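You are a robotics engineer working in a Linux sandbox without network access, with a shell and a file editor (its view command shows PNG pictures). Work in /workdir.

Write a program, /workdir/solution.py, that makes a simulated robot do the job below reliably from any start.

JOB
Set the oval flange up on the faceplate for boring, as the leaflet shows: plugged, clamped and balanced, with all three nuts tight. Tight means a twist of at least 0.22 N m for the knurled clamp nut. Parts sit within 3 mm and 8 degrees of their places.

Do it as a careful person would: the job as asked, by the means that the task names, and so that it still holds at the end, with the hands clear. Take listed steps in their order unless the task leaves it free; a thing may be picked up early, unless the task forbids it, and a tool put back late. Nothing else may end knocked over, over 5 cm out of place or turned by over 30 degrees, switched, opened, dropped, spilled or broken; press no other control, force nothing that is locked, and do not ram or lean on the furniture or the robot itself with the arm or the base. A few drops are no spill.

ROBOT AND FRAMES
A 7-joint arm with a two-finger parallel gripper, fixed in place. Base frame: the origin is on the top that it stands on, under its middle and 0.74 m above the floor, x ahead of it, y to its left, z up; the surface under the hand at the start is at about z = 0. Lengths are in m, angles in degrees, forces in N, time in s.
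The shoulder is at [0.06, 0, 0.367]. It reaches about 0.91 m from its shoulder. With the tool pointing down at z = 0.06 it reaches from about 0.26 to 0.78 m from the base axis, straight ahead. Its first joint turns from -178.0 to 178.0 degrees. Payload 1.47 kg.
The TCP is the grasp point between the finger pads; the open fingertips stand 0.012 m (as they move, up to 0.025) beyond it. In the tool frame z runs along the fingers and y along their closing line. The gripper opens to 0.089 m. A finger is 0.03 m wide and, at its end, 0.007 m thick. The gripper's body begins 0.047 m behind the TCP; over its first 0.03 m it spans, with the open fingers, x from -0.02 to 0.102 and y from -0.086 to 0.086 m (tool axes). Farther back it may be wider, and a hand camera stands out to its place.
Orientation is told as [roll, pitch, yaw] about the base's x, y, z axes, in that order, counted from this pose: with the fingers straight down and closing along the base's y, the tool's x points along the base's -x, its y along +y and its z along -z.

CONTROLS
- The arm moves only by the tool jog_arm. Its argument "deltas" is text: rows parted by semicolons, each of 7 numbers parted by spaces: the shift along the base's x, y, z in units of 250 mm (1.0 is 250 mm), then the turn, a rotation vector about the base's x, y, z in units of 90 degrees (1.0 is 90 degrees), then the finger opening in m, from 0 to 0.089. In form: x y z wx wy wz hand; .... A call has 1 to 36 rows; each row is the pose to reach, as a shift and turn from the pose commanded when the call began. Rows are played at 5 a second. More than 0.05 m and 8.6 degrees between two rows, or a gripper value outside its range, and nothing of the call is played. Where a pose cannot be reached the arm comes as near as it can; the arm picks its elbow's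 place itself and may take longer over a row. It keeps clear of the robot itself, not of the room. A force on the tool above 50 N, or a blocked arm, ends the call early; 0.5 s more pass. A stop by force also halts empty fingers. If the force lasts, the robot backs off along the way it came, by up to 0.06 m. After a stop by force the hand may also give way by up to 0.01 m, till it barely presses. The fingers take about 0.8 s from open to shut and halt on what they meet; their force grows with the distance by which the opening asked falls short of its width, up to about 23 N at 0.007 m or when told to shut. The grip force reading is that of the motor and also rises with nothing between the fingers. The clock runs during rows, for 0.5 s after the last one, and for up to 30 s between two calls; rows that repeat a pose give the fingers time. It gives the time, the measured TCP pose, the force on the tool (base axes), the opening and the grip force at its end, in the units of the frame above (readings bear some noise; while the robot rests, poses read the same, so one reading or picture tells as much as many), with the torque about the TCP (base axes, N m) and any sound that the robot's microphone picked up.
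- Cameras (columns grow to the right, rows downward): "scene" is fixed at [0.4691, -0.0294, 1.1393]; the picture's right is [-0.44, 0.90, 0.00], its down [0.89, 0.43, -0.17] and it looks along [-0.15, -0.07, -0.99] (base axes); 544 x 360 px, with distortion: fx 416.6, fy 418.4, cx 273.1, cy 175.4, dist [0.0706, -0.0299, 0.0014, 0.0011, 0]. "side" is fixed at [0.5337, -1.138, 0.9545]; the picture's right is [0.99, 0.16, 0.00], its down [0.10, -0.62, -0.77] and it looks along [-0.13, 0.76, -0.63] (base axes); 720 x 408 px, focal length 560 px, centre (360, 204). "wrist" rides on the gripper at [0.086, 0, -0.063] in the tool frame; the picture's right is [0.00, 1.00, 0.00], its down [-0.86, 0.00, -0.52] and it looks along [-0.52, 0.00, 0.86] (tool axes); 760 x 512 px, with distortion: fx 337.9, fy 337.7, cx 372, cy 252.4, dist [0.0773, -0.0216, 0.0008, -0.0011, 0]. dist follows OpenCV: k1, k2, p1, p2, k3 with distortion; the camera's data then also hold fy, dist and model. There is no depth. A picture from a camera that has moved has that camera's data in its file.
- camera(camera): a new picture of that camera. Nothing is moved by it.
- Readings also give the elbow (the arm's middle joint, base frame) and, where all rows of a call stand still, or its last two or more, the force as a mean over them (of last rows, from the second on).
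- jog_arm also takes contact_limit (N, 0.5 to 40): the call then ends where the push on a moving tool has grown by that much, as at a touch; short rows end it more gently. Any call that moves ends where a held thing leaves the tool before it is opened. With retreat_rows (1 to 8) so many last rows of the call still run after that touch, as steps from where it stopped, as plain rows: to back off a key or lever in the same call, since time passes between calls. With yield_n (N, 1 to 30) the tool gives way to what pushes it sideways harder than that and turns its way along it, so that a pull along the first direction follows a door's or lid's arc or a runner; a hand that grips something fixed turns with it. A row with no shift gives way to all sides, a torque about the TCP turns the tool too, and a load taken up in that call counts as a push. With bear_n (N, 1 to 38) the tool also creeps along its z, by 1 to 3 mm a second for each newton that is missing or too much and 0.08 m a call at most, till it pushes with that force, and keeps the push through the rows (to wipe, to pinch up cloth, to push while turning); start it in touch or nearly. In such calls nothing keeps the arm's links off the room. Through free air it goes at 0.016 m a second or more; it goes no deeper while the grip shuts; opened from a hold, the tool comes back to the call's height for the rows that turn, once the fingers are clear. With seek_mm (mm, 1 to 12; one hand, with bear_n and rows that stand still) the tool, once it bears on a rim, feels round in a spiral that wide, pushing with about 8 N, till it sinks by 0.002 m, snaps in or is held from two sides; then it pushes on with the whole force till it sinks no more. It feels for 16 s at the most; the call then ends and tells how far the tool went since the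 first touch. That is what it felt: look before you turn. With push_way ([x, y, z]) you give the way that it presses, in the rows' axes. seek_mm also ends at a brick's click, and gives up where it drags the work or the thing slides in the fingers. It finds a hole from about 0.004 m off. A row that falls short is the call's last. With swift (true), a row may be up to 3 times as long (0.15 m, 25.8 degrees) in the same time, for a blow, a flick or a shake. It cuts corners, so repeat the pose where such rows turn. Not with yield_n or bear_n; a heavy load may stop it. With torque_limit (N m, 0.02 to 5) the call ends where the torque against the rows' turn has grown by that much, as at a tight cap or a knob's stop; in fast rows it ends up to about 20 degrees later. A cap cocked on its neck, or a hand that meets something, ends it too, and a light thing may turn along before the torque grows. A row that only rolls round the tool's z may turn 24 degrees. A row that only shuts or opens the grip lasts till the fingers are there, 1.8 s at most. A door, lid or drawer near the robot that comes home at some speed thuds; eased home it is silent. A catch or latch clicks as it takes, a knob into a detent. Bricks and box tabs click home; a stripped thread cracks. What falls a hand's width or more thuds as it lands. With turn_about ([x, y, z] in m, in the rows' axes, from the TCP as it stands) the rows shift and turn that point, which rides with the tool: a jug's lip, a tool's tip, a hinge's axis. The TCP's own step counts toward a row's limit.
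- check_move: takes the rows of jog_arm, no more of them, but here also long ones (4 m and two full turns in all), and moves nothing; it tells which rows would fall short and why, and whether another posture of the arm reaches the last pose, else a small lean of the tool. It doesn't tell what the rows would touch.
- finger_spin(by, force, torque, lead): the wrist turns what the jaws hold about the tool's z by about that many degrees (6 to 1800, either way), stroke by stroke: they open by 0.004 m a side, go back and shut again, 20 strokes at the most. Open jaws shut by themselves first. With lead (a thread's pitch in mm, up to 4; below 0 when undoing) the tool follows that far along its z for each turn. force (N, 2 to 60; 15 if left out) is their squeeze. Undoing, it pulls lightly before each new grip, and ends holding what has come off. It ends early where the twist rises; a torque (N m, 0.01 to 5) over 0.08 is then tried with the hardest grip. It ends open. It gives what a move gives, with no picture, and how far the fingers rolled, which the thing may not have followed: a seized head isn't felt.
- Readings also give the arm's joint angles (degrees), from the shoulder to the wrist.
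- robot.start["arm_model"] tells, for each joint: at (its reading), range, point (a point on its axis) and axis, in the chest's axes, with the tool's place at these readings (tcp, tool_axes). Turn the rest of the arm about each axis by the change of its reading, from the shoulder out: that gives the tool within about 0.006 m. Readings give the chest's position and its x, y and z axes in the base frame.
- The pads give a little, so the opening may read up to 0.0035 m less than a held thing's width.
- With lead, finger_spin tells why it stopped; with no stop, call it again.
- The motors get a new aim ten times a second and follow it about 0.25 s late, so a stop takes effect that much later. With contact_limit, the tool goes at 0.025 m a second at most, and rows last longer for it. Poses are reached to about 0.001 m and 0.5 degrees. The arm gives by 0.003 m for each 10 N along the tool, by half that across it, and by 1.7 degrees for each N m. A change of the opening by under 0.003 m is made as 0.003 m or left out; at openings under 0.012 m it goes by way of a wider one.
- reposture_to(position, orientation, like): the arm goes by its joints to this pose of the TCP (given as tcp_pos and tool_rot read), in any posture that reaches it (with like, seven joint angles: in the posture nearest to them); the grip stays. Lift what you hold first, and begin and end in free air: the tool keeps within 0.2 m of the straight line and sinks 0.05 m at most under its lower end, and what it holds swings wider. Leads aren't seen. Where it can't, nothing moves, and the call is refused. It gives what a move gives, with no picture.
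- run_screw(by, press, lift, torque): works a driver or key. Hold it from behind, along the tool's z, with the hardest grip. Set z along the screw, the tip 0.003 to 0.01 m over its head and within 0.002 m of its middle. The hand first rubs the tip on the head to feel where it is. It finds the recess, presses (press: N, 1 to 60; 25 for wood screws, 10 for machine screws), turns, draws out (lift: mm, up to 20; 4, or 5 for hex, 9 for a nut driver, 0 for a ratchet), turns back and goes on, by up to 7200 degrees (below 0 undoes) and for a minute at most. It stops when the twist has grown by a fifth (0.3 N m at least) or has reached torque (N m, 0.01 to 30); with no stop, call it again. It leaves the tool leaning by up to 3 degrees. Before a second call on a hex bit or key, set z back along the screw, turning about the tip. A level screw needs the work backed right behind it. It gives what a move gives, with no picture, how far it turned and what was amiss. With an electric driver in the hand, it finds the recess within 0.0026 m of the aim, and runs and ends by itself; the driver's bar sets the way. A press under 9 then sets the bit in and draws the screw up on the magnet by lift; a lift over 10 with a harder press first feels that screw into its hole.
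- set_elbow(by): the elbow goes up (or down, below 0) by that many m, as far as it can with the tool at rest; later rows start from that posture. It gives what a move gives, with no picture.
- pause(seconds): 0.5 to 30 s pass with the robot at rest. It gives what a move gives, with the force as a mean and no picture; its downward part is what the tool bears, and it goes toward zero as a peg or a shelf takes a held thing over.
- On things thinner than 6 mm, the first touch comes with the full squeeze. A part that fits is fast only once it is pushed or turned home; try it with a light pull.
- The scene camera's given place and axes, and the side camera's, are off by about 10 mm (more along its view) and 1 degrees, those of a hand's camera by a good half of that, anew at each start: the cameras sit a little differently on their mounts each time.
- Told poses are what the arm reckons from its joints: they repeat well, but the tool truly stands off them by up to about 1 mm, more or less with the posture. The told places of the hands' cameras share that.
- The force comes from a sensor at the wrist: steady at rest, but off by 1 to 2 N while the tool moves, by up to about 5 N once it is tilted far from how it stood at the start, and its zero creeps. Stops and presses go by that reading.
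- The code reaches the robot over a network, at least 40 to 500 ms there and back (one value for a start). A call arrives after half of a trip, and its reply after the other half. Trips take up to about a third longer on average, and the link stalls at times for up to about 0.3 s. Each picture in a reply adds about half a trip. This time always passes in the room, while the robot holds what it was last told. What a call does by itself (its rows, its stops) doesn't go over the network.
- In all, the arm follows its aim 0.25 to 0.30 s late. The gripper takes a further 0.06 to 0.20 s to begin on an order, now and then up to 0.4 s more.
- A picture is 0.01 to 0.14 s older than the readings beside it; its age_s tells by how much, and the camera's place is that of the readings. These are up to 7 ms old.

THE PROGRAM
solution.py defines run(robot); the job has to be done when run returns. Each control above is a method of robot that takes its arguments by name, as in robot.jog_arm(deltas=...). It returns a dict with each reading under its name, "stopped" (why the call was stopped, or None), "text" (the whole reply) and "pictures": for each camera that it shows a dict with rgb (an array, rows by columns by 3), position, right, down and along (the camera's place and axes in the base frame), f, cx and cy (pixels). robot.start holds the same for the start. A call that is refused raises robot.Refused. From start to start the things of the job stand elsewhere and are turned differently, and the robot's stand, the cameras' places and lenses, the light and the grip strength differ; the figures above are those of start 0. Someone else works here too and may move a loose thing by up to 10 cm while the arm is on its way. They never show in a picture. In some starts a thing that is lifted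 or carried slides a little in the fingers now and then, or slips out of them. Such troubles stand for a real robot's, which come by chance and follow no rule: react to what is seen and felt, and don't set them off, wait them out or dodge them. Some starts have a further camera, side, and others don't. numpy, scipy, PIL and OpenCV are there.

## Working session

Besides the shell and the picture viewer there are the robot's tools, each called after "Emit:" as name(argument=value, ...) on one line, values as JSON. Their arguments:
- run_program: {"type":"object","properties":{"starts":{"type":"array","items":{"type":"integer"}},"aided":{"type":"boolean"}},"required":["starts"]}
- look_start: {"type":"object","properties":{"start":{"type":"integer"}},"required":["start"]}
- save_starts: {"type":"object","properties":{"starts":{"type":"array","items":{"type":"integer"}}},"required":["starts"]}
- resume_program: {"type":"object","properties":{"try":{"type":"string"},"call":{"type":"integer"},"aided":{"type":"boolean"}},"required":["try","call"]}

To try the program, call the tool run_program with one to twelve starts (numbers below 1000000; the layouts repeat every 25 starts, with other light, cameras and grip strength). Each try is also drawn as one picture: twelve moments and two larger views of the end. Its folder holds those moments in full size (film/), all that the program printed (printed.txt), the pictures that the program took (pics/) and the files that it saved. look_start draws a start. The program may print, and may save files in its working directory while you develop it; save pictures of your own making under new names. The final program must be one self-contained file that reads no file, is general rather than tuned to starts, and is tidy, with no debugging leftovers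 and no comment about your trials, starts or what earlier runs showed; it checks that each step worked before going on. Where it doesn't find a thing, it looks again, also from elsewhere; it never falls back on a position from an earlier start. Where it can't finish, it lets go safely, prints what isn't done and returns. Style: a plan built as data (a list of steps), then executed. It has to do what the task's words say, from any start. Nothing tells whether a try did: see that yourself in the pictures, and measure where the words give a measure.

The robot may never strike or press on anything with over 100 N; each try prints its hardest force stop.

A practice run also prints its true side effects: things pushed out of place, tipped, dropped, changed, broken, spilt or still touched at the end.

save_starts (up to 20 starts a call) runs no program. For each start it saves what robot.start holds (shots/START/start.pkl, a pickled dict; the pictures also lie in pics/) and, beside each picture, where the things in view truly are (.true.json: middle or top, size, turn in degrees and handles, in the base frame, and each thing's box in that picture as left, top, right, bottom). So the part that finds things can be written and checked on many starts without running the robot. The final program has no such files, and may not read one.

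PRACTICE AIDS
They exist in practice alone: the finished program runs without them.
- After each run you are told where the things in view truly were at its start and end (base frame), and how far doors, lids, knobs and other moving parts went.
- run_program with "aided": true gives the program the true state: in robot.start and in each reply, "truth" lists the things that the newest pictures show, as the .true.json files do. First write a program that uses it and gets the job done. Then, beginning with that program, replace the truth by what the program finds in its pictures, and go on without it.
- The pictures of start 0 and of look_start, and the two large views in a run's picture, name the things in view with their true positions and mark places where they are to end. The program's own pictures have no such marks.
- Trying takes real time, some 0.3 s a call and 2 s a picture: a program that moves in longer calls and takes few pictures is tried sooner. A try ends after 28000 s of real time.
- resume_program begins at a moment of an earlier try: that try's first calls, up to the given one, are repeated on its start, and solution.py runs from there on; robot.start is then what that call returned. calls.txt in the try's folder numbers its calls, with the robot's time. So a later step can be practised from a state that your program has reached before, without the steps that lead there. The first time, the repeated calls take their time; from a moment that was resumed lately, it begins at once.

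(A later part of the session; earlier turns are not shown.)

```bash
            return True
        if left > 1.7 * MM and seat.slides:
            left = self.feel_in(aim)
        if left > max(seat.slides - 5 * MM, 3 * MM):
            raise Trouble(f'the {step.shape.name} does not go in')
        self.let_go()
        return True

    def sits(self, step, views):
        """Whether the views show a part on this step's seat; if so, it is entered as fitted."""
        thing = self.bench.seat(step).thing
        seen = judge(refine(thing, views, (1.5, 1.5, 1.5, 1, 1, 2 if thing.shape.period else 0.01)), views)
        if seen.score > LIKELY and np.linalg.norm(apply(seen.T, thing.shape.corners) - apply(thing.T, thing.shape.corners), axis=1).max() < 2.6 * MM:
            self.bench.fitted[step] = thing
        return step in self.bench.fitted

    # -------------------------------------------------------- steps

    def recover(self, step, trouble):
        """Gets clear after a trouble, and looks for the part if it is lost."""
        self.back_off()
        if trouble.lost is None:
            self.straighten()
            return
        seat = self.bench.seat(step).thing
        if apart(trouble.lost, seat.middle) < 0.04:
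            views = self.look_at([seat.middle], 3)
            if views and step.shape is not NUT and self.sits(step, views):
                return
            askew = judge(refine(seat, views, (5, 5, 8, 6, 6, 8), reaches=(12, 8, 5, 3, 2, 1.3)), views) if views else seat
            if askew.score > SURE:
                self.bench.loose.append(askew)
            elif views:
                self.bench.update(Search(views, seat.middle, 0.2))
        else:
            self.search(trouble.lost * (1, 1, 0))
        for turn in range(0, 360, 90):
            if step.shape in self.bench.lacking():
                self.search(trouble.lost * (1, 1, 0) + 0.16 * towards(azimuth(trouble.lost) + turn), 2)

    def do(self, step):
        """Fetches the step's part, fits it and checks it, and tries again where that fails."""
        for _ in range(TRIES):
            try:
                if self.held is None:
                    if not any(thing.shape is step.shape for thing in self.bench.loose):
                        self.comb(3)
                    self.fetch(step)
                if self.fit(step) and not self.sits(step, [self.look()]):
                    raise Trouble(f'the {step.shape.name} does not sit right', lost=self.arm.aim.at)
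            except Trouble as trouble:
                print(f'{step.what}: {trouble}')
                self.recover(step, trouble)
            if step in self.bench.fitted:
                return
        raise GiveUp(f'the {step.what} cannot be fitted')

    def finish(self):
        """Puts down whatever is in the hand, and takes the hand clear."""
        if self.held:
            with suppress(Trouble):
                self.put_down()
        if self.held:
            self.arm.follow([self.arm.aim.shifted(-UP * self.arm.aim.at[2])], contact_limit=4)
            self.let_go()
        aim = self.arm.aim
        self.arm.follow([Aim(np.r_[aim.at[:2], max(aim.at[2], 0.25)], aim.yaw, aim.pitch)])


def run(robot):
    job = Job(robot)
    try:
        job.survey()
        for step in PLAN:
            job.do(step)
    except (GiveUp, robot.Refused) as reason:
        print(f'Stopped: {reason}')
    job.finish()
    undone = [step.what for step in PLAN if not job.bench or step not in job.bench.fitted]
    print('Not done: ' + ', '.join(undone) if undone else 'The flange is set up, and all three nuts are tight.')
E
python - <<'E'
s=open('/workdir/dev/src/d_arm.py').read()
s=s.replace('''    """A step did not go as it should; it may be tried again."""
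''','''    """A step did not go as it should and may be tried again; `lost` is where its part was last known."""

    def __init__(self, message, lost=None):
        super().__init__(message)
        self.lost = lost


class GiveUp(Exception):
    """The job cannot be finished."""
''')
s=s.replace('''    def take_bearings''','''    def holds(self, shape):
        return -4 * MM < self.width - shape.width < 2.5 * MM

    def take_bearings''')
s=s.replace('''        aims = spaced([self.aim] + list(waypoints), 0.12, 40) or [self.aim]
        return 'would fall short' in self.robot.check_move(deltas=self.rows(aims[:36], self.opening))['text']
''','''        aims = waypoints[:-3:len(waypoints) // 30 + 1] + waypoints[-3:]
        try:
            return 'would fall short' in self.robot.check_move(deltas=self.rows(aims, self.opening))['text']
        except self.robot.Refused:
            return True

    def spin(self, **options):
        self.reading = self.robot.finger_spin(**options)
        self.opening = self.width
        self.take_bearings(self.measured)
''')
s=s.replace('''        self.reading = self.robot.reposture_to(position=aim.at.tolist(), like=like,
                                               orientation=[0, aim.pitch, wrap(aim.yaw)])
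        self.take_bearings(self.measured)
''','''        with suppress(self.robot.Refused):
            self.reading = self.robot.reposture_to(position=aim.at.tolist(), like=like,
                                                   orientation=[0, aim.pitch, wrap(aim.yaw)])
            self.take_bearings(self.measured)
''')
open('/workdir/dev/src/d_arm.py','w').write(s)
s=open('/workdir/dev/src/c_hand.py').read()
s=s.replace('''def spaced(''','''def overhead(turn, reach, z, yaw, pitch=0.0):
    """An aim by its turn about the shoulder and its reach from there."""
    return Aim(SHOULDER * (1, 1, 0) + reach * towards(turn) + z * UP, yaw, pitch)


def spaced(''')
open('/workdir/dev/src/c_hand.py','w').write(s)
s=open('/workdir/dev/src/a_shapes.py').read()
s=s.replace("from dataclasses import","from contextlib import suppress\nfrom dataclasses import")
open('/workdir/dev/src/a_shapes.py','w').write(s)
E
./build.sh; python t4.py > /dev/null
cat > t13.py <<'E'
from tr import *
import time,sys
for i in map(int,sys.argv[1:]):
    V=views(i); t0=time.time(); B=Bench(CAL[i][1],V); T=truth(i); C=B.loose
    print(i,'t',round(time.time()-t0),[(f.shape.name[:4],round(f.score,2)) for f in B.furniture[5:] if f.score],len(C),len(B.bare),' | '.join(s.name.split()[-1][:4]+' '+' '.join('%d%s'%(100*c.score,'' if s is NUT or any(x is s and np.linalg.norm(t['centre']-c.middle)<.005 for x,t in T) else '?') for c in C if c.shape is s) for s in PARTS),
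    'missed',[(s.name,t['centre']) for s,t in T if not any(c.shape is s and apart(t['centre'],c.middle)<.004 for c in C)])
    pickle.dump((B.plate,[(t.shape.name,t.T) for t in B.furniture],[(t.shape.name,t.T,t.score) for t in B.loose],B.bare),open(f'bench{i%25}.pkl','wb'))
E
python t13.py 25 26 27 28 29 30 > o1.txt 2>&1 & python t13.py 31 32 33 34 35 36 > o2.txt 2>&1; wait; cat o1.txt o2.txt
```

```text
25 t 24 [('tall', 0.82), ('low ', 0.75), ('wash', 0.7)] 19 1197 bush 78 74 | butt 81 80 | flan 80 | plug 75 74 | post 68 68 | clam 90 90 | weig 96 | weig 94 | wash 86 85 84 | nut 91 90 90 missed []
26 t 23 [('tall', 0.84), ('low ', 0.82), ('wash', 0.8)] 19 1113 bush 89 79 | butt 84 84 | flan 84 | plug 87 79 | post 78 75 | clam 91 91 | weig 96 | weig 95 | wash 87 87 83 | nut 93 89 88 missed []
27 t 24 [('tall', 0.86), ('low ', 0.74), ('wash', 0.74)] 19 1049 bush 85 84 | butt 82 79 | flan 83 | plug 83 82 | post 69 68 | clam 93 91 | weig 97 | weig 96 | wash 87 87 83 | nut 93 90 88 missed []
28 t 30 [('wash', 0.89), ('low ', 0.85), ('tall', 0.85)] 19 1040 bush 86 85 | butt 84 80 | flan 83 | plug 78 75 | post 68 68 | clam 93 92 | weig 97 | weig 96 | wash 88 86 86 | nut 91 91 88 missed []
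29 t 77 [('tall', 0.7), ('low ', 0.66), ('wash', 0.62)] 19 1088 bush 70 69 | butt 78 61 | flan 77 | plug 76 75 | post 65 61 | clam 90 81 | weig 94 | weig 92 | wash 82 82 80 | nut 87 83 82 missed []
30 t 24 [('wash', 0.85), ('tall', 0.81)] 19 1326 bush 85 78 | butt 87 67 | flan 85 | plug 84 84 | post 71 68 | clam 93 93 | weig 97 | weig 96 | wash 87 83 83 | nut 91 90 81 missed []
31 t 24 [('tall', 0.84), ('low ', 0.8), ('wash', 0.73)] 19 1113 bush 85 81 | butt 83 82 | flan 83 | plug 80 80 | post 75 72 | clam 89 84 | weig 96 | weig 96 | wash 87 86 86 | nut 93 92 89 missed []
32 t 40 [('low ', 0.9), ('tall', 0.88), ('wash', 0.78)] 19 1256 bush 87 87 | butt 90 84 | flan 84 | plug 79 76 | post 70 69 | clam 93 91 | weig 96 | weig 96 | wash 86 85 84 | nut 94 92 88 missed []
33 t 27 [('tall', 0.84), ('wash', 0.84), ('low ', 0.78)] 19 1335 bush 88 84 | butt 84 82 | flan 83 | plug 84 82 | post 76 69 | clam 94 91 | weig 97 | weig 96 | wash 89 88 87 | nut 93 92 82 missed []
34 t 32 [('wash', 0.81), ('low ', 0.79), ('tall', 0.78)] 19 1152 bush 88 84 | butt 86 73 | flan 82 | plug 74 74 | post 79 71 | clam 93 92 | weig 97 | weig 96 | wash 88 87 83 | nut 93 90 90 missed []
35 t 28 [('tall', 0.87), ('low ', 0.82), ('wash', 0.78)] 19 1271 bush 80 78 | butt 87 82 | flan 81 | plug 82 81 | post 77 75 | clam 93 91 | weig 96 | weig 96 | wash 85 85 82 | nut 92 90 90 missed []
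36 t 28 [('tall', 0.82), ('wash', 0.8), ('low ', 0.75)] 19 1239 bush 87 77 | butt 83 82 | flan 77 | plug 83 80 | post 69 68 | clam 91 91 | weig 96 | weig 96 | wash 86 86 84 | nut 93 92 90 missed []
```

```bash
cd /workdir; ls dev dev/src; wc -l dev/src/*.py; cat dev/build.sh
```

```text
dev:
base.py
bench0.pkl
bench1.pkl
bench10.pkl
bench11.pkl
bench2.pkl
bench3.pkl
bench4.pkl
bench5.pkl
bench6.pkl
bench7.pkl
bench8.pkl
bench9.pkl
build.sh
cal0.pkl
cal0.py
cal1.pkl
cal1.py
cals.pkl
col.py
cols.pkl
dbg.py
exp2.py
exp3.py
exp4.py
exp_survey.py
geo.py
o1.txt
o2.txt
plates.pkl
prof.py
sol.py
spots.pkl
src
t1.py
t10.py
t11.py
t12.py
t13.py
t14.py
t15.py
t16.py
t17.py
t2.py
t3.py
t4.py
t5.py
t6.py
t7.py
t8.py
t9.py
tr.py

dev/src:
a_shapes.py
b_view.py
b_xsearch.py
c_hand.py
c_room.py
d_arm.py
e_job.py
f_job.py
  278 dev/src/a_shapes.py
  333 dev/src/b_view.py
  147 dev/src/b_xsearch.py
  124 dev/src/c_hand.py
  250 dev/src/c_room.py
  108 dev/src/d_arm.py
  108 dev/src/e_job.py
  376 dev/src/f_job.py
 1724 total
#!/bin/bash
cd /workdir/dev; cat src/*.py > sol.py
if [ -n "$1" ]; then cat sol.py "$@" > ../solution.py; else cp sol.py ../solution.py; fi
```

```bash
cd /workdir/dev; cat src/a_shapes.py src/b_view.py
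```

```text
"""Sets the oval flange up on the faceplate for boring, in the order of the leaflet.

The hand camera is calibrated on the faceplate, and the bench is surveyed. Then each step of
PLAN fetches one part, fits it and checks it. Things are found by matching their outlines and
colours to the pictures. Lengths are in m and angles in degrees, but drawings are in mm.
"""
from contextlib import suppress
from dataclasses import dataclass, field
from functools import cache, cached_property
from itertools import product

import cv2
import numpy as np
from scipy.ndimage import map_coordinates, maximum_filter
from scipy.optimize import least_squares
from scipy.spatial import ConvexHull, cKDTree
from scipy.spatial.transform import Rotation

MM = 0.001


# ---------------------------------------------------------------- poses

def pose(at=(0, 0, 0), yaw=0.0, pitch=0.0):
    """A 4x4 pose: pitched about y, then turned about z, then shifted."""
    (cy, cp), (sy, sp) = np.cos(np.radians((yaw, pitch))), np.sin(np.radians((yaw, pitch)))
    return np.array([[cy * cp, -sy, cy * sp, at[0]], [sy * cp, cy, sy * sp, at[1]], [-sp, 0, cp, at[2]], [0, 0, 0, 1]])


def nudge(six):
    """A 4x4 pose from a shift and a rotation vector in radians."""
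    T = np.eye(4)
    T[:3, :3] = cv2.Rodrigues(np.array(six[3:], float))[0]
    T[:3, 3] = six[:3]
    return T


def apply(T, points):
    return np.asarray(points) @ T[:3, :3].T + T[:3, 3]


def inverse(T):
    return np.linalg.inv(T)


def heading(vector):
    return np.degrees(np.arctan2(vector[1], vector[0]))


def towards(angle):
    return np.array([np.cos(np.radians(angle)), np.sin(np.radians(angle)), 0.0])


def wrap(angle, period=360):
    return (angle + period / 2) % period - period / 2


def apart(a, b):
    """The distance between two points, seen from above."""
    return np.hypot(a[0] - b[0], a[1] - b[1])


UP = np.array([0.0, 0.0, 1.0])


# ---------------------------------------------------------------- shapes

class Solid:
    """A convex body of one colour, given by its corners."""

    def __init__(self, corners, colour=None):
        self.corners = np.asarray(corners, float) * MM
        self.colour = colour
        self.hull = ConvexHull(self.corners)
        self.planes = np.unique(self.hull.equations.round(6), axis=0)

    def blocks(self, points, eye):
        """Which of the points this body hides from the eye."""
        normals, offsets = self.planes[:, :3].T, self.planes[:, 3]
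        depth = -(points @ normals + offsets + 0.2 * MM)
        slope = (eye - points) @ normals
        cut = depth / np.where(slope == 0, 1e-12, slope)
        return np.where(slope < 0, cut, 0).max(1) < np.where(slope >= 0, cut, 1).min(1)

    def skin(self, spacing):
        """Points spread over the surface, about that far apart."""
        points = [self.corners]
        for a, b, c in self.corners[self.hull.simplices]:
            n = int(max(np.linalg.norm(b - a), np.linalg.norm(c - a), np.linalg.norm(c - b)) / spacing) + 1
            i, j = np.triu_indices(n + 1)
            points.append(a + np.outer(i / n, b - a) + np.outer(1 - j / n, c - a))
        points = np.vstack(points)
        return points[np.unique((points / spacing).round(), axis=0, return_index=True)[1]]


def circle(radius, x=0.0, count=40):
    angles = np.linspace(0, 2 * np.pi, count, endpoint=False)
    return np.c_[x + radius * np.cos(angles), radius * np.sin(angles)]


def at_height(outline, z):
    return np.c_[outline, np.full(len(outline), z)]


def lathe(colour, *rings):
    """A turned body through rings of (radius, height)."""
    return Solid(np.vstack([at_height(circle(r), z) for r, z in rings]), colour)


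def disc(colour, radius, low, high, chamfer=0.6):
    return lathe(colour, (radius - chamfer, low), (radius, low + chamfer),
                 (radius, high - chamfer), (radius - chamfer, high))


def slab(colour, outline, low, high):
    return Solid(np.vstack([at_height(outline, low), at_height(outline, high)]), colour)


def block(x, y, z, colour=None):
    return Solid([(a, b, c) for a in x for b in y for c in z], colour)


@dataclass(eq=False)
class Shape:
    """A thing as drawn: its bodies, the main one first, and its bores as (x, radius, low, high).

    A part is gripped across `width` on the band between two heights, and has a `stem` that goes
    into a hole. Its look repeats after a turn of `period` (0 if it is round), and `two_faced`
    parts have no wrong side up.
    """
    name: str
    solids: list
    bores: list = field(default_factory=list)
    width: float = 0
    band: tuple = (0, 0)
    stem: float = 0
    period: float = 0
    two_faced: bool = False

    @cached_property
    def corners(self):
        return np.vstack([solid.corners for solid in self.solids])

    @cached_property
    def height(self):
        return self.corners[:, 2].max()

    @cached_property
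    def radius(self):
        return np.hypot(*self.corners[:, :2].T).max()

    @cached_property
    def middle(self):
        return UP * self.height / 2

    @cached_property
    def bulk(self):
        return np.linalg.norm(self.corners - self.middle, axis=1).max()

    @cached_property
    def skin(self):
        spacing = np.clip(self.radius / 35, 2.5 * MM, 8 * MM)
        return np.vstack([solid.skin(spacing) for solid in self.solids])


BUSH = Shape('locating bush', [disc('copper', 13, 12, 22, 0.9), disc('copper', 9, 0, 12.5, 0.9)],
             [(0, 5.4, 1, 21)], width=26 * MM, band=(12, 22), stem=12 * MM)
BUTTON = Shape('rest button', [disc('black', 9, 12, 22), disc('black', 5, 0, 12.5, 0.9)],
               width=18 * MM, band=(12, 22), stem=12 * MM)
FLANGE = Shape('oval flange',
               [slab('steel', np.vstack([circle(15, -40), circle(25), circle(15, 40)]), 0.3, 11.7),
                disc('steel', 16, 11, 28)],
               [(0, 9, 1, 27), (-40, 5.5, 1, 11), (40, 5.5, 1, 11)], width=32 * MM, band=(12, 28), period=180)
PLUG = Shape('locating plug', [lathe('red', (9, 22.3), (9, 40.5), (7.5, 42)),
                               lathe('steel', (2, 0), (5, 5), (5, 22.8))], width=18 * MM, band=(22, 42), stem=22 * MM)
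POST = Shape('heel post', [disc('steel', 10, 12, 34), disc('steel', 5, 0, 12.5, 0.9),
                           lathe('steel', (3.5, 33.5), (3.5, 39.5), (2, 41))],
             width=20 * MM, band=(12, 34), stem=12 * MM)
STRAP = Shape('strap clamp',
              [slab('blue', [(-33, -12), (21, -12), (33, -6), (33, 6), (21, 12), (-33, 12)], 0.2, 9.8)],
              [(7, 5.6, 1, 9), (-23, 4.2, 1, 9)], width=24 * MM, band=(0, 10), period=360, two_faced=True)
LARGE_WEIGHT = Shape('large balance weight', [disc('green', 28, 0, 14)], [(0, 5.5, 1, 13)],
                     width=56 * MM, band=(0, 14), two_faced=True)
SMALL_WEIGHT = Shape('small balance weight', [disc('green', 21, 0, 14)], [(0, 5.5, 1, 13)],
                     width=42 * MM, band=(0, 14), two_faced=True)
WASHER = Shape('clamp washer', [disc('steel', 12, 0, 5, 0.4)], [(0, 5.5, 0.8, 4.2)],
               width=24 * MM, band=(0, 5), two_faced=True)
NUT = Shape('clamp nut', [disc('brass', 15, 6, 18), disc('brass', 10, 0, 6.5)], [(0, 5.2, 1, 17)],
            width=30 * MM, band=(6, 18))
PARTS = [BUSH, BUTTON, FLANGE, PLUG, POST, STRAP, LARGE_WEIGHT, SMALL_WEIGHT, WASHER, NUT]

LOW_RACK = Shape('low rack', [block((-95, 95), (-22.5, 22.5), (0, 20), 'pine')], period=180)
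TALL_RACK = Shape('tall rack', [block((-95, 95), (-22.5, 22.5), (0, 30), 'pine')], period=180)
HOLDER = Shape('washer holder', [block((-70, 70), (-21, 21), (0, 12), 'pine')], period=180)
PEGS = Shape('pegs', [slab(None, circle(4.5, x, 12), 12, 26) for x in (-48, 0, 48)])
PEG_SHOULDER = 20 * MM
SHEET = Shape('leaflet', [Solid([(x, y, z) for x in (-210, 210) for y, z in ((0, 1), (2, 1), (153, 258), (155, 258))])])
PROP = Shape('leaflet prop', [Solid([(x, y, z) for x in (-175, 175) for y, z in ((4, 0), (200, 0), (150, 240))])])
STAND = Shape('robot stand', [block((-140, 135), (-135, 210), (70, 100)), slab(None, circle(110), 0, 70),
                              slab(None, circle(75), 100, 400), slab(None, circle(40) + (-110, 150), 100, 600)])

# The faceplate's frame lies in its face, with x towards the outer bush hole.
FACE_HEIGHT = 46 * MM
FACEPLATE = Shape('faceplate', [slab('steel', circle(110, count=90), -22, 0)])
STUDS = [(40, 44, 49), (40, -44, 49), (-72, 0, 45)]
STUD_SHAPES = Shape('studs', [slab('steel', circle(5, count=12) + (x, y), 0, top) for x, y, top in STUDS])


def face_marks():
    """The scribed rings and the edges of the slots: points, directions across, and which are lines."""
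    points, across, lines = [], [], []
    for radius in (55, 100):
        ring = circle(1, count=90)
        points += list(ring * radius)
        across += list(ring)
        lines += [True] * len(ring)
    for angle in (180, 125, -125):
        u, v = towards(angle)[:2], towards(angle + 90)[:2]
        edges = [(r * u + 5 * side * v, side * v) for r in np.linspace(39, 93, 16) for side in (1, -1)]
        edges += [(r * u + s * v, side * u) for r, side in ((36, -1), (96, 1)) for s in np.linspace(-3, 3, 5)]
        points += [point for point, _ in edges]
        across += [normal for _, normal in edges]
        lines += [False] * len(edges)
    return at_height(np.array(points), 0) * MM, at_height(np.array(across), 0), np.array(lines)


MARKS, MARKS_ACROSS, MARK_IS_LINE = face_marks()


@dataclass(eq=False)
class Thing:
    """A shape at a place, and how well that matched the picture."""
    shape: Shape
    T: np.ndarray
    score: float = 0.0

    @cached_property
    def middle(self):
        return apply(self.T, self.shape.middle)

    @property
    def skin(self):
        return apply(self.T, self.shape.skin)

    @property
    def upright(self):
        return self.T[2, 2] > 0.97

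    @property
    def standing(self):
        return abs(self.T[2, 2]) > 0.97

    @property
    def landmarks(self):
        return apply(self.T, self.shape.corners[::len(self.shape.corners) // 16 or 1])

    def holds(self, points, margin):
        """Which of the points lie within that margin of the thing's bodies, bores included."""
        points = apply(inverse(self.T), points)
        return np.any([(points @ solid.planes[:, :3].T + solid.planes[:, 3]).max(1) < margin
                       for solid in self.shape.solids], axis=0)

    def overlaps(self, other):
        return (apart(self.middle, other.middle) < self.shape.radius + other.shape.radius + 0.02
                and max(self.holds(other.skin, -MM).mean(), other.holds(self.skin, -MM).mean(),
                        apart(self.middle, other.middle) < 0.012) > 0.04)

    def hides(self, points, eye):
        """Which of the points this thing hides from the eye."""
        rays, way = points - eye, self.middle - eye
        nearest = rays * np.clip(rays @ way / (rays * rays).sum(1), 0, 1)[:, None]
        if np.linalg.norm(nearest - way, axis=1).min() > self.shape.bulk:
            return np.zeros(len(points), bool)
        back = inverse(self.T)
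        points, eye = apply(back, points), apply(back, eye)
        return np.any([solid.blocks(points, eye) for solid in self.shape.solids], axis=0)


# ---------------------------------------------------------------- pictures

# Each colour as a tolerance and a track through log(red / green), log(green / blue), from shine
# to shade, taken against the faceplate's grey.
COLOURS = {
    'steel': (0.075, [(-0.18, -0.18), (-0.06, -0.08)]),
    'black': (0.075, [(-0.14, -0.18), (-0.05, -0.1)]),
    'copper': (0.08, [(0.3, 0.36), (0.42, 0.5), (0.62, 0.95)]),
    'brass': (0.11, [(-0.15, 0.35), (0.1, 0.55), (0.3, 1.0)]),
    'red': (0.14, [(0.42, 0.0), (0.75, 0.22), (0.88, 0.6)]),
    'green': (0.16, [(-0.35, 0.1), (-0.8, 0.42), (-0.55, 0.68)]),
    'blue': (0.1, [(-0.27, -0.3), (-0.58, -0.47)]),
    'pine': (0.04, [(0.1, 0.21), (0.14, 0.29), (0.2, 0.42)]),
    'bench': (0.06, [(0.14, 0.12), (0.23, 0.26)]),
}
METALS = ('steel', 'copper', 'brass')


class View:
    """A picture with its camera; `trim` takes the told place of the camera to the true one."""

    def __init__(self, picture, trim=np.eye(4), neutral=np.zeros(2)):
        self.rgb = np.asarray(picture['rgb'])[..., :3].astype(np.float32)
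        self.focal = np.array([picture['f'], picture.get('fy', picture['f'])])
        self.centre = np.array([picture['cx'], picture['cy']])
        self.dist = np.array(picture.get('dist', np.zeros(5)), float)
        self.told = np.eye(4)
        self.told[:3, :3] = Rotation.from_matrix(
            np.array([picture['right'], picture['down'], picture['along']]).T).as_matrix()
        self.told[:3, 3] = picture['position']
        self.T = self.told @ trim
        self.neutral = neutral
        self.screens = []
        self.colour_maps = {}

    @property
    def eye(self):
        return self.T[:3, 3]

    def project(self, points, T=None):
        T = self.T if T is None else T
        local = (np.asarray(points) - T[:3, 3]) @ T[:3, :3]
        x, y = np.moveaxis(local[..., :2] / np.maximum(local[..., 2:], 1e-3), -1, 0)
        k1, k2, p1, p2, k3 = self.dist
        r2 = np.minimum(x * x + y * y, 2.5)
        gain = 1 + r2 * (k1 + r2 * (k2 + r2 * k3))
        bent = np.stack([x * gain + 2 * p1 * x * y + p2 * (r2 + 2 * x * x),
                         y * gain + 2 * p2 * x * y + p1 * (r2 + 2 * y * y)], -1)
        return bent * self.focal + self.centre

    def frames(self, uv, margin=3):
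        height, width = self.rgb.shape[:2]
        return ((uv >= margin) & (uv < np.array([width, height]) - margin)).all(-1)

    def sees(self, points):
        """Which points lie in the picture and behind none of the things that screen it."""
        seen = self.frames(self.project(points))
        for screen in self.screens:
            if seen.any():
                seen[seen] = ~screen.hides(points[seen], self.eye)
        return seen

    def sample(self, image, uv):
        flat = np.clip(uv, -10, 2000).astype(np.float32).reshape(-1, uv.shape[-2], 2)
        return cv2.remap(image, flat, None, cv2.INTER_LINEAR).reshape(uv.shape[:-1] + image.shape[2:])

    def pixel_size(self, point):
        return (point - self.eye) @ self.T[:3, 2] / self.focal[0]

    @cached_property
    def grey(self):
        return cv2.GaussianBlur(self.rgb.mean(2), (0, 0), 0.7)

    @cached_property
    def slopes(self):
        """Gradients of brightness and of two colour differences, relative to the local brightness."""
        red, green, blue = cv2.split(self.rgb)
        layers = [self.grey] + [cv2.GaussianBlur(layer, (0, 0), 1.1) for layer in
                                (1.2 * (red - blue), 2.0 * green - red - blue)]
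        layers = cv2.merge(layers)
        level = cv2.GaussianBlur(self.grey, (0, 0), 3)[..., None] + 30
        return [cv2.Sobel(layers, cv2.CV_32F, dx, 1 - dx, scale=1 / 8) / level for dx in (1, 0)]

    @cached_property
    def grain(self):
        """The gradient that noise and texture alone give."""
        gx, gy = self.slopes
        return float(np.sqrt(np.median((gx * gx + gy * gy).sum(2)))) + 0.002

    @cached_property
    def edges(self):
        """Each pixel's edge direction as a doubled angle; its length nears 1 on a clear edge."""
        gx, gy = self.slopes
        power = (gx * gx + gy * gy).sum(2) + (2 * self.grain) ** 2
        return cv2.merge([(gx * gx - gy * gy).sum(2) / power, 2 * (gx * gy).sum(2) / power])

    @cached_property
    def chroma(self):
        red, green, blue = cv2.split(np.log(cv2.GaussianBlur(self.rgb, (0, 0), 1.0) + 6))
        return cv2.merge([red - green, green - blue])

    def likeness(self, colour):
        """How like that colour each pixel is, from 0 to 1; glare passes for any metal."""
        if colour not in self.colour_maps:
            tolerance, track = COLOURS[colour]
            chart = np.ones((512, 512), np.uint8)
            cv2.polylines(chart, [(256 + 200 * (track + self.neutral)).astype(np.int32)], False, 0)
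            chart = np.exp(-(cv2.distanceTransform(chart, cv2.DIST_L2, 5) / 200 / tolerance) ** 2)
            glare = (self.rgb[..., 0] > 245) * np.float32(0.6 * (colour in METALS))
            self.colour_maps[colour] = np.maximum(self.sample(chart, 256 + 200 * self.chroma), glare)
        return self.colour_maps[colour]

    def agreement(self, uv, normals):
        """How well the picture has edges at these pixels that lie across these normals."""
        doubled = np.stack([normals[..., 0] ** 2 - normals[..., 1] ** 2, 2 * normals.prod(-1)], -1)
        return (self.sample(self.edges, uv) * doubled).sum(-1)

    def normals(self, points, across, along):
        """The picture's normals of edges that run along `along`, pointing the way of `across`."""
        uv = self.project(points)
        tangent = self.project(points + 1e-4 * along) - uv
        normal = tangent[:, ::-1] * (1, -1) / (np.linalg.norm(tangent, axis=1, keepdims=True) + 1e-12)
        return normal * np.sign(((self.project(points + 1e-4 * across) - uv) * normal).sum(1, keepdims=True))


def crest(response, offsets, least, reach):
    """Per row, the offset of the strongest peak near zero, and whether there is one."""
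    inner = response[:, 1:-1]
    peaks = (inner >= response[:, :-2]) & (inner > response[:, 2:]) & (inner > least)
    best = (peaks * inner * np.exp(-(offsets[1:-1] / reach) ** 2)).argmax(1)
    rows = np.arange(len(best))
    before, here, after = (response[rows, best + k] for k in range(3))
    fine = 0.5 * (before - after) / np.minimum(before - 2 * here + after, -1e-9)
    return offsets[best + 1] + np.clip(fine, -1, 1) * (offsets[1] - offsets[0]), peaks.any(1)


def outline(thing, view, count=110):
    """The visible edges of a thing: points in its own frame, and their normals in the picture."""
    shape, T = thing.shape, thing.T
    eye = apply(inverse(T), view.eye)
    loops = []
    for solid in shape.solids:
        uv = view.project(apply(T, solid.corners))
        loops.append((solid, solid.corners[cv2.convexHull(uv.astype(np.float32), returnPoints=False)[:, 0]]))
    for x, radius, low, high in shape.bores:
        for z, side in ((high, 1), (low, -1)):
            ray = eye - np.array([x, 0, z]) * MM
            if side * ray[2] > 0.3 * np.linalg.norm(ray):
                rim = at_height(circle(radius, x, 24), z) * MM
                owner = min(shape.solids, key=lambda s: (rim @ s.planes[:, :3].T + s.planes[:, 3]).max())
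                loops.append((owner, rim))
    rings = [np.vstack([loop, loop[:1]]) for _, loop in loops]
    runs = [np.diff(view.project(apply(T, ring)), axis=0) for ring in rings]
    lengths = [np.r_[0, np.linalg.norm(run, axis=1).cumsum()] + 1e-9 * np.arange(len(run) + 1) for run in runs]
    spacing = max(sum(length[-1] for length in lengths) / count, 1.0)
    points, normals = [], []
    for (owner, _), ring, run, length in zip(loops, rings, runs, lengths):
        stations = np.arange(spacing / 2, length[-1], spacing)
        index = np.searchsorted(length, stations) - 1
        span = np.diff(length)[index, None]
        here = ring[index] + (ring[index + 1] - ring[index]) * (stations[:, None] - length[index, None]) / span
        free = np.ones(len(here), bool)
        for solid in shape.solids:
            if solid is not owner and len(here):
                free &= ~solid.blocks(here, eye)
        points.append(here[free])
        normals.append((run[index, ::-1] * (1, -1) / span)[free])
    return np.vstack(points), np.vstack(normals)


def visible_outline(thing, view):
    """The part of the outline that the view shows, and what share of the whole that is."""
    points, normals = outline(thing, view)
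    seen = view.sees(apply(thing.T, points))
    return points[seen], normals[seen], seen.sum() / max(len(seen), 1)


def match(thing, view):
    """How well the outline lies on edges, from 0 to 1; an outline that is mostly hidden counts less."""
    points, normals, share = visible_outline(thing, view)
    if len(points) < 8:
        return 0.0
    agreement = view.agreement(view.project(apply(thing.T, points)), normals)
    return float(agreement.mean() * min(1, share / 0.6))


def slide(thing, view, reach, axes=np.eye(3)[:2]):
    """The thing, shifted along two axes by up to `reach` to where its outline matches best."""
    points, normals, share = visible_outline(thing, view)
    if len(points) < 8:
        return Thing(thing.shape, thing.T)
    points = apply(thing.T, points)
    uv = view.project(points)
    rates = np.array([view.project(points + axis * MM) - uv for axis in axes]) / MM
    steps = np.linspace(-reach, reach, 2 * int(min(reach / view.pixel_size(thing.middle) / 1.3, 14) + 1) + 1)
    shifts = np.stack(np.meshgrid(steps, steps), -1).reshape(-1, 2)
    scores = view.agreement(uv + np.tensordot(shifts, rates, 1), normals).mean(1) * min(1, share / 0.6)
    best = scores.argmax()
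    return Thing(thing.shape, pose(shifts[best] @ axes) @ thing.T, float(scores[best]))


def refine(thing, views, play, frame=np.eye(4), reaches=(3.0, 2.0, 1.3)):
    """Fits a thing's outline to the edges of some views.

    `play` tells how far it may be off: three shifts in mm and three turns in degrees, along the
    axes of `frame` and about the thing's middle.
    """
    scale = np.r_[np.array(play[:3]) * MM, np.radians(play[3:])]
    pivot = frame.copy()
    pivot[:3, 3] = thing.middle
    local = inverse(pivot) @ thing.T
    state = np.zeros(6)
    for reach in reaches:
        now = Thing(thing.shape, pivot @ nudge(state * scale) @ local)
        moved = [pivot @ nudge((state + 0.01 * unit) * scale) @ local for unit in np.eye(6)]
        rates, gaps = [np.zeros((0, 6))], [np.zeros(0)]
        for view in views:
            points, normals, _ = visible_outline(now, view)
            if len(points) < 8:
                continue
            uv = view.project(apply(now.T, points))
            offsets = np.arange(-reach - 0.5, reach + 0.6, 0.5)
            line = uv[:, None] + offsets[:, None] * normals[:, None]
            gx, gy = (view.sample(slope, line) for slope in view.slopes)
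            steepness = np.linalg.norm(gx * normals[:, :1, None] + gy * normals[:, 1:, None], axis=2)
            gap, found = crest(steepness, offsets, 2 * view.grain, reach)
            rate = [((view.project(apply(T, points)) - uv) * normals).sum(1) / 0.01 for T in moved]
            rates.append(np.array(rate).T[found])
            gaps.append(gap[found])
        rates, gaps, step = np.vstack(rates), np.concatenate(gaps), np.zeros(6)
        for softness in (reach, reach / 2, 0.5):
            weighted = rates.T * 0.3 / (1 + ((gaps - rates @ step) / softness) ** 2)
            step = np.linalg.solve(weighted @ rates + np.eye(6), weighted @ gaps - state)
        state = state + step
    result = Thing(thing.shape, pivot @ nudge(state * scale) @ local)
    result.score = float(np.mean([match(result, view) for view in views]))
    return result


# ---------------------------------------------------------------- the faceplate

def top_view(view, image, xs, ys, z):
    """An image of the view, laid flat on a level grid; and the grid's points."""
    grid = np.stack(np.broadcast_arrays(xs[None], ys[:, None], z), -1)
    return view.sample(image, view.project(grid)), grid


def spot_faceplate(view, near=(0.35, 0.0), reach=0.7):
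    """A score and the rough pose of the faceplate, from the pattern of its dark slots and holes."""
    span = np.arange(-reach, reach, 2.5 * MM)
    flat, grid = top_view(view, view.grey, near[0] + span, near[1] + span, FACE_HEIGHT)
    flat = np.log(flat + 15)
    dark = np.minimum(cv2.morphologyEx(flat, cv2.MORPH_BLACKHAT, np.ones((11, 11), np.uint8)), 0.6)
    dark = cv2.GaussianBlur(dark, (0, 0), 1)
    fine = np.zeros((425, 425), np.float32)
    for angle in (180, 125, -125):
        u, v = towards(angle)[:2], towards(angle + 90)[:2]
        corners = np.array([36 * u + 5 * v, 96 * u + 5 * v, 96 * u - 5 * v, 36 * u - 5 * v])
        cv2.fillConvexPoly(fine, (212 + 2 * corners).round().astype(np.int32), 1)
    for x, y, r in ((0, 0, 9), (80, 0, 9), (40, 17, 5), (40, -17, 5), (40, 74, 5), (40, -74, 5)):
        cv2.circle(fine, (212 + 2 * x, 212 + 2 * y), 2 * r, 0.7, -1)
    pattern = cv2.GaussianBlur(cv2.resize(fine, (85, 85), interpolation=cv2.INTER_AREA), (0, 0), 1)
    inside = (np.hypot(*(np.indices(pattern.shape) - 42)) < 41).astype(np.float32)
    mean, power = (cv2.filter2D(layer, -1, inside / inside.sum()) for layer in (dark, dark * dark))
    spread = np.sqrt((abs(power - mean * mean) + 4e-4) * inside.sum())
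    best = (-1.0, None)
    for yaw in range(0, 360, 4):
        turned = cv2.warpAffine(pattern, cv2.getRotationMatrix2D((42, 42), -yaw, 1), (85, 85))
        turned = (turned - turned[inside > 0].mean()) * inside
        _, score, _, (column, row) = cv2.minMaxLoc(cv2.filter2D(dark, -1, turned / np.linalg.norm(turned)) / spread)
        if score > best[0]:
            best = (score, pose(grid[row, column], yaw))
    return best


def find_marks(view, plate, reach):
    """Where the view shows the faceplate's marks: their points, pixels and normals."""
    points = apply(plate, MARKS)
    across = MARKS_ACROSS @ plate[:3, :3].T
    normals = view.normals(points, across, np.cross(UP, across))
    uv = view.project(points)
    offsets = np.arange(-reach - 2, reach + 2.1, 0.25)
    line = uv[:, None] + offsets[:, None] * normals[:, None]
    grey = map_coordinates(view.grey, [line[..., 1], line[..., 0]], order=3, mode='nearest') + 10
    rise = (grey[:, 10:-6] - grey[:, 6:-10]) / grey.mean(1, keepdims=True)
    dip = (grey[:, 14:-2] + grey[:, 2:-14]) / (2 * grey[:, 8:-8]) - 1
    gap, found = crest(np.where(MARK_IS_LINE[:, None], dip / 0.025, rise / 0.07), offsets[8:-8], 1, 2 * reach)
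    found &= view.sees(points + UP * 0.3 * MM)
    return MARKS[found], (uv + gap[:, None] * normals)[found], normals[found]


def locate_faceplate(view, plate, reaches=(3, 1.5), lean=1e-4):
    """The faceplate's pose as this view shows it, and the number of marks that agree with it."""
    for reach in reaches:
        marks, pixels, normals = find_marks(view, plate, reach)

        def misfit(x):
            seen = view.project(apply(plate @ nudge(x), marks))
            return np.r_[((seen - pixels) * normals).sum(1), x / (0.01, 0.01, 0.01, lean, lean, 0.1)]

        fit = least_squares(misfit, np.zeros(6), x_scale=MM, loss='soft_l1', f_scale=0.3, ftol=1e-3)
        plate = plate @ nudge(fit.x)
    return plate, int((abs(fit.fun[:-6]) < 0.6).sum())


def calibrate(views, near):
    """The camera's trim and the faceplate's pose that suit all views best; None if too few show it."""
    sightings = []
    for view in views:
        if view.sees(apply(near, MARKS) + UP * MM).mean() > 0.7:
            _, rough = spot_faceplate(view, near[:2, 3], 0.17)
            for depth in (0, 0.018, -0.018):
                seen, count = locate_faceplate(view, pose(depth * view.T[:3, 2]) @ rough, (8, 4, 2), lean=0.03)
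                if count > 0.55 * len(MARKS):
                    sightings.append((view, seen))
                    break
    if len(sightings) < 4:
        return None
    found = [(view, *find_marks(view, seen, 1.5)) for view, seen in sightings]
    near = sightings[0][1]

    def unpack(x):
        return nudge(x[:6]), pose(x[6:9], np.degrees(x[9]))

    def misfit(x):
        trim, plate = unpack(x)
        gaps = [((view.project(apply(plate, marks), view.told @ trim) - pixels) * normals).sum(1)
                for view, marks, pixels, normals in found]
        return np.r_[0.05 * np.concatenate(gaps), x[:6] / np.repeat([0.1, 0.2], 3), (x[8] - FACE_HEIGHT) / (0.7 * MM)]

    x = least_squares(misfit, np.r_[np.zeros(6), near[:3, 3], np.radians(heading(near[:, 0]))], x_scale=MM).x
    fit = least_squares(misfit, x, x_scale=MM, loss='soft_l1', f_scale=0.05)
    return unpack(fit.x) if np.median(abs(fit.fun)) < 0.05 else None
```

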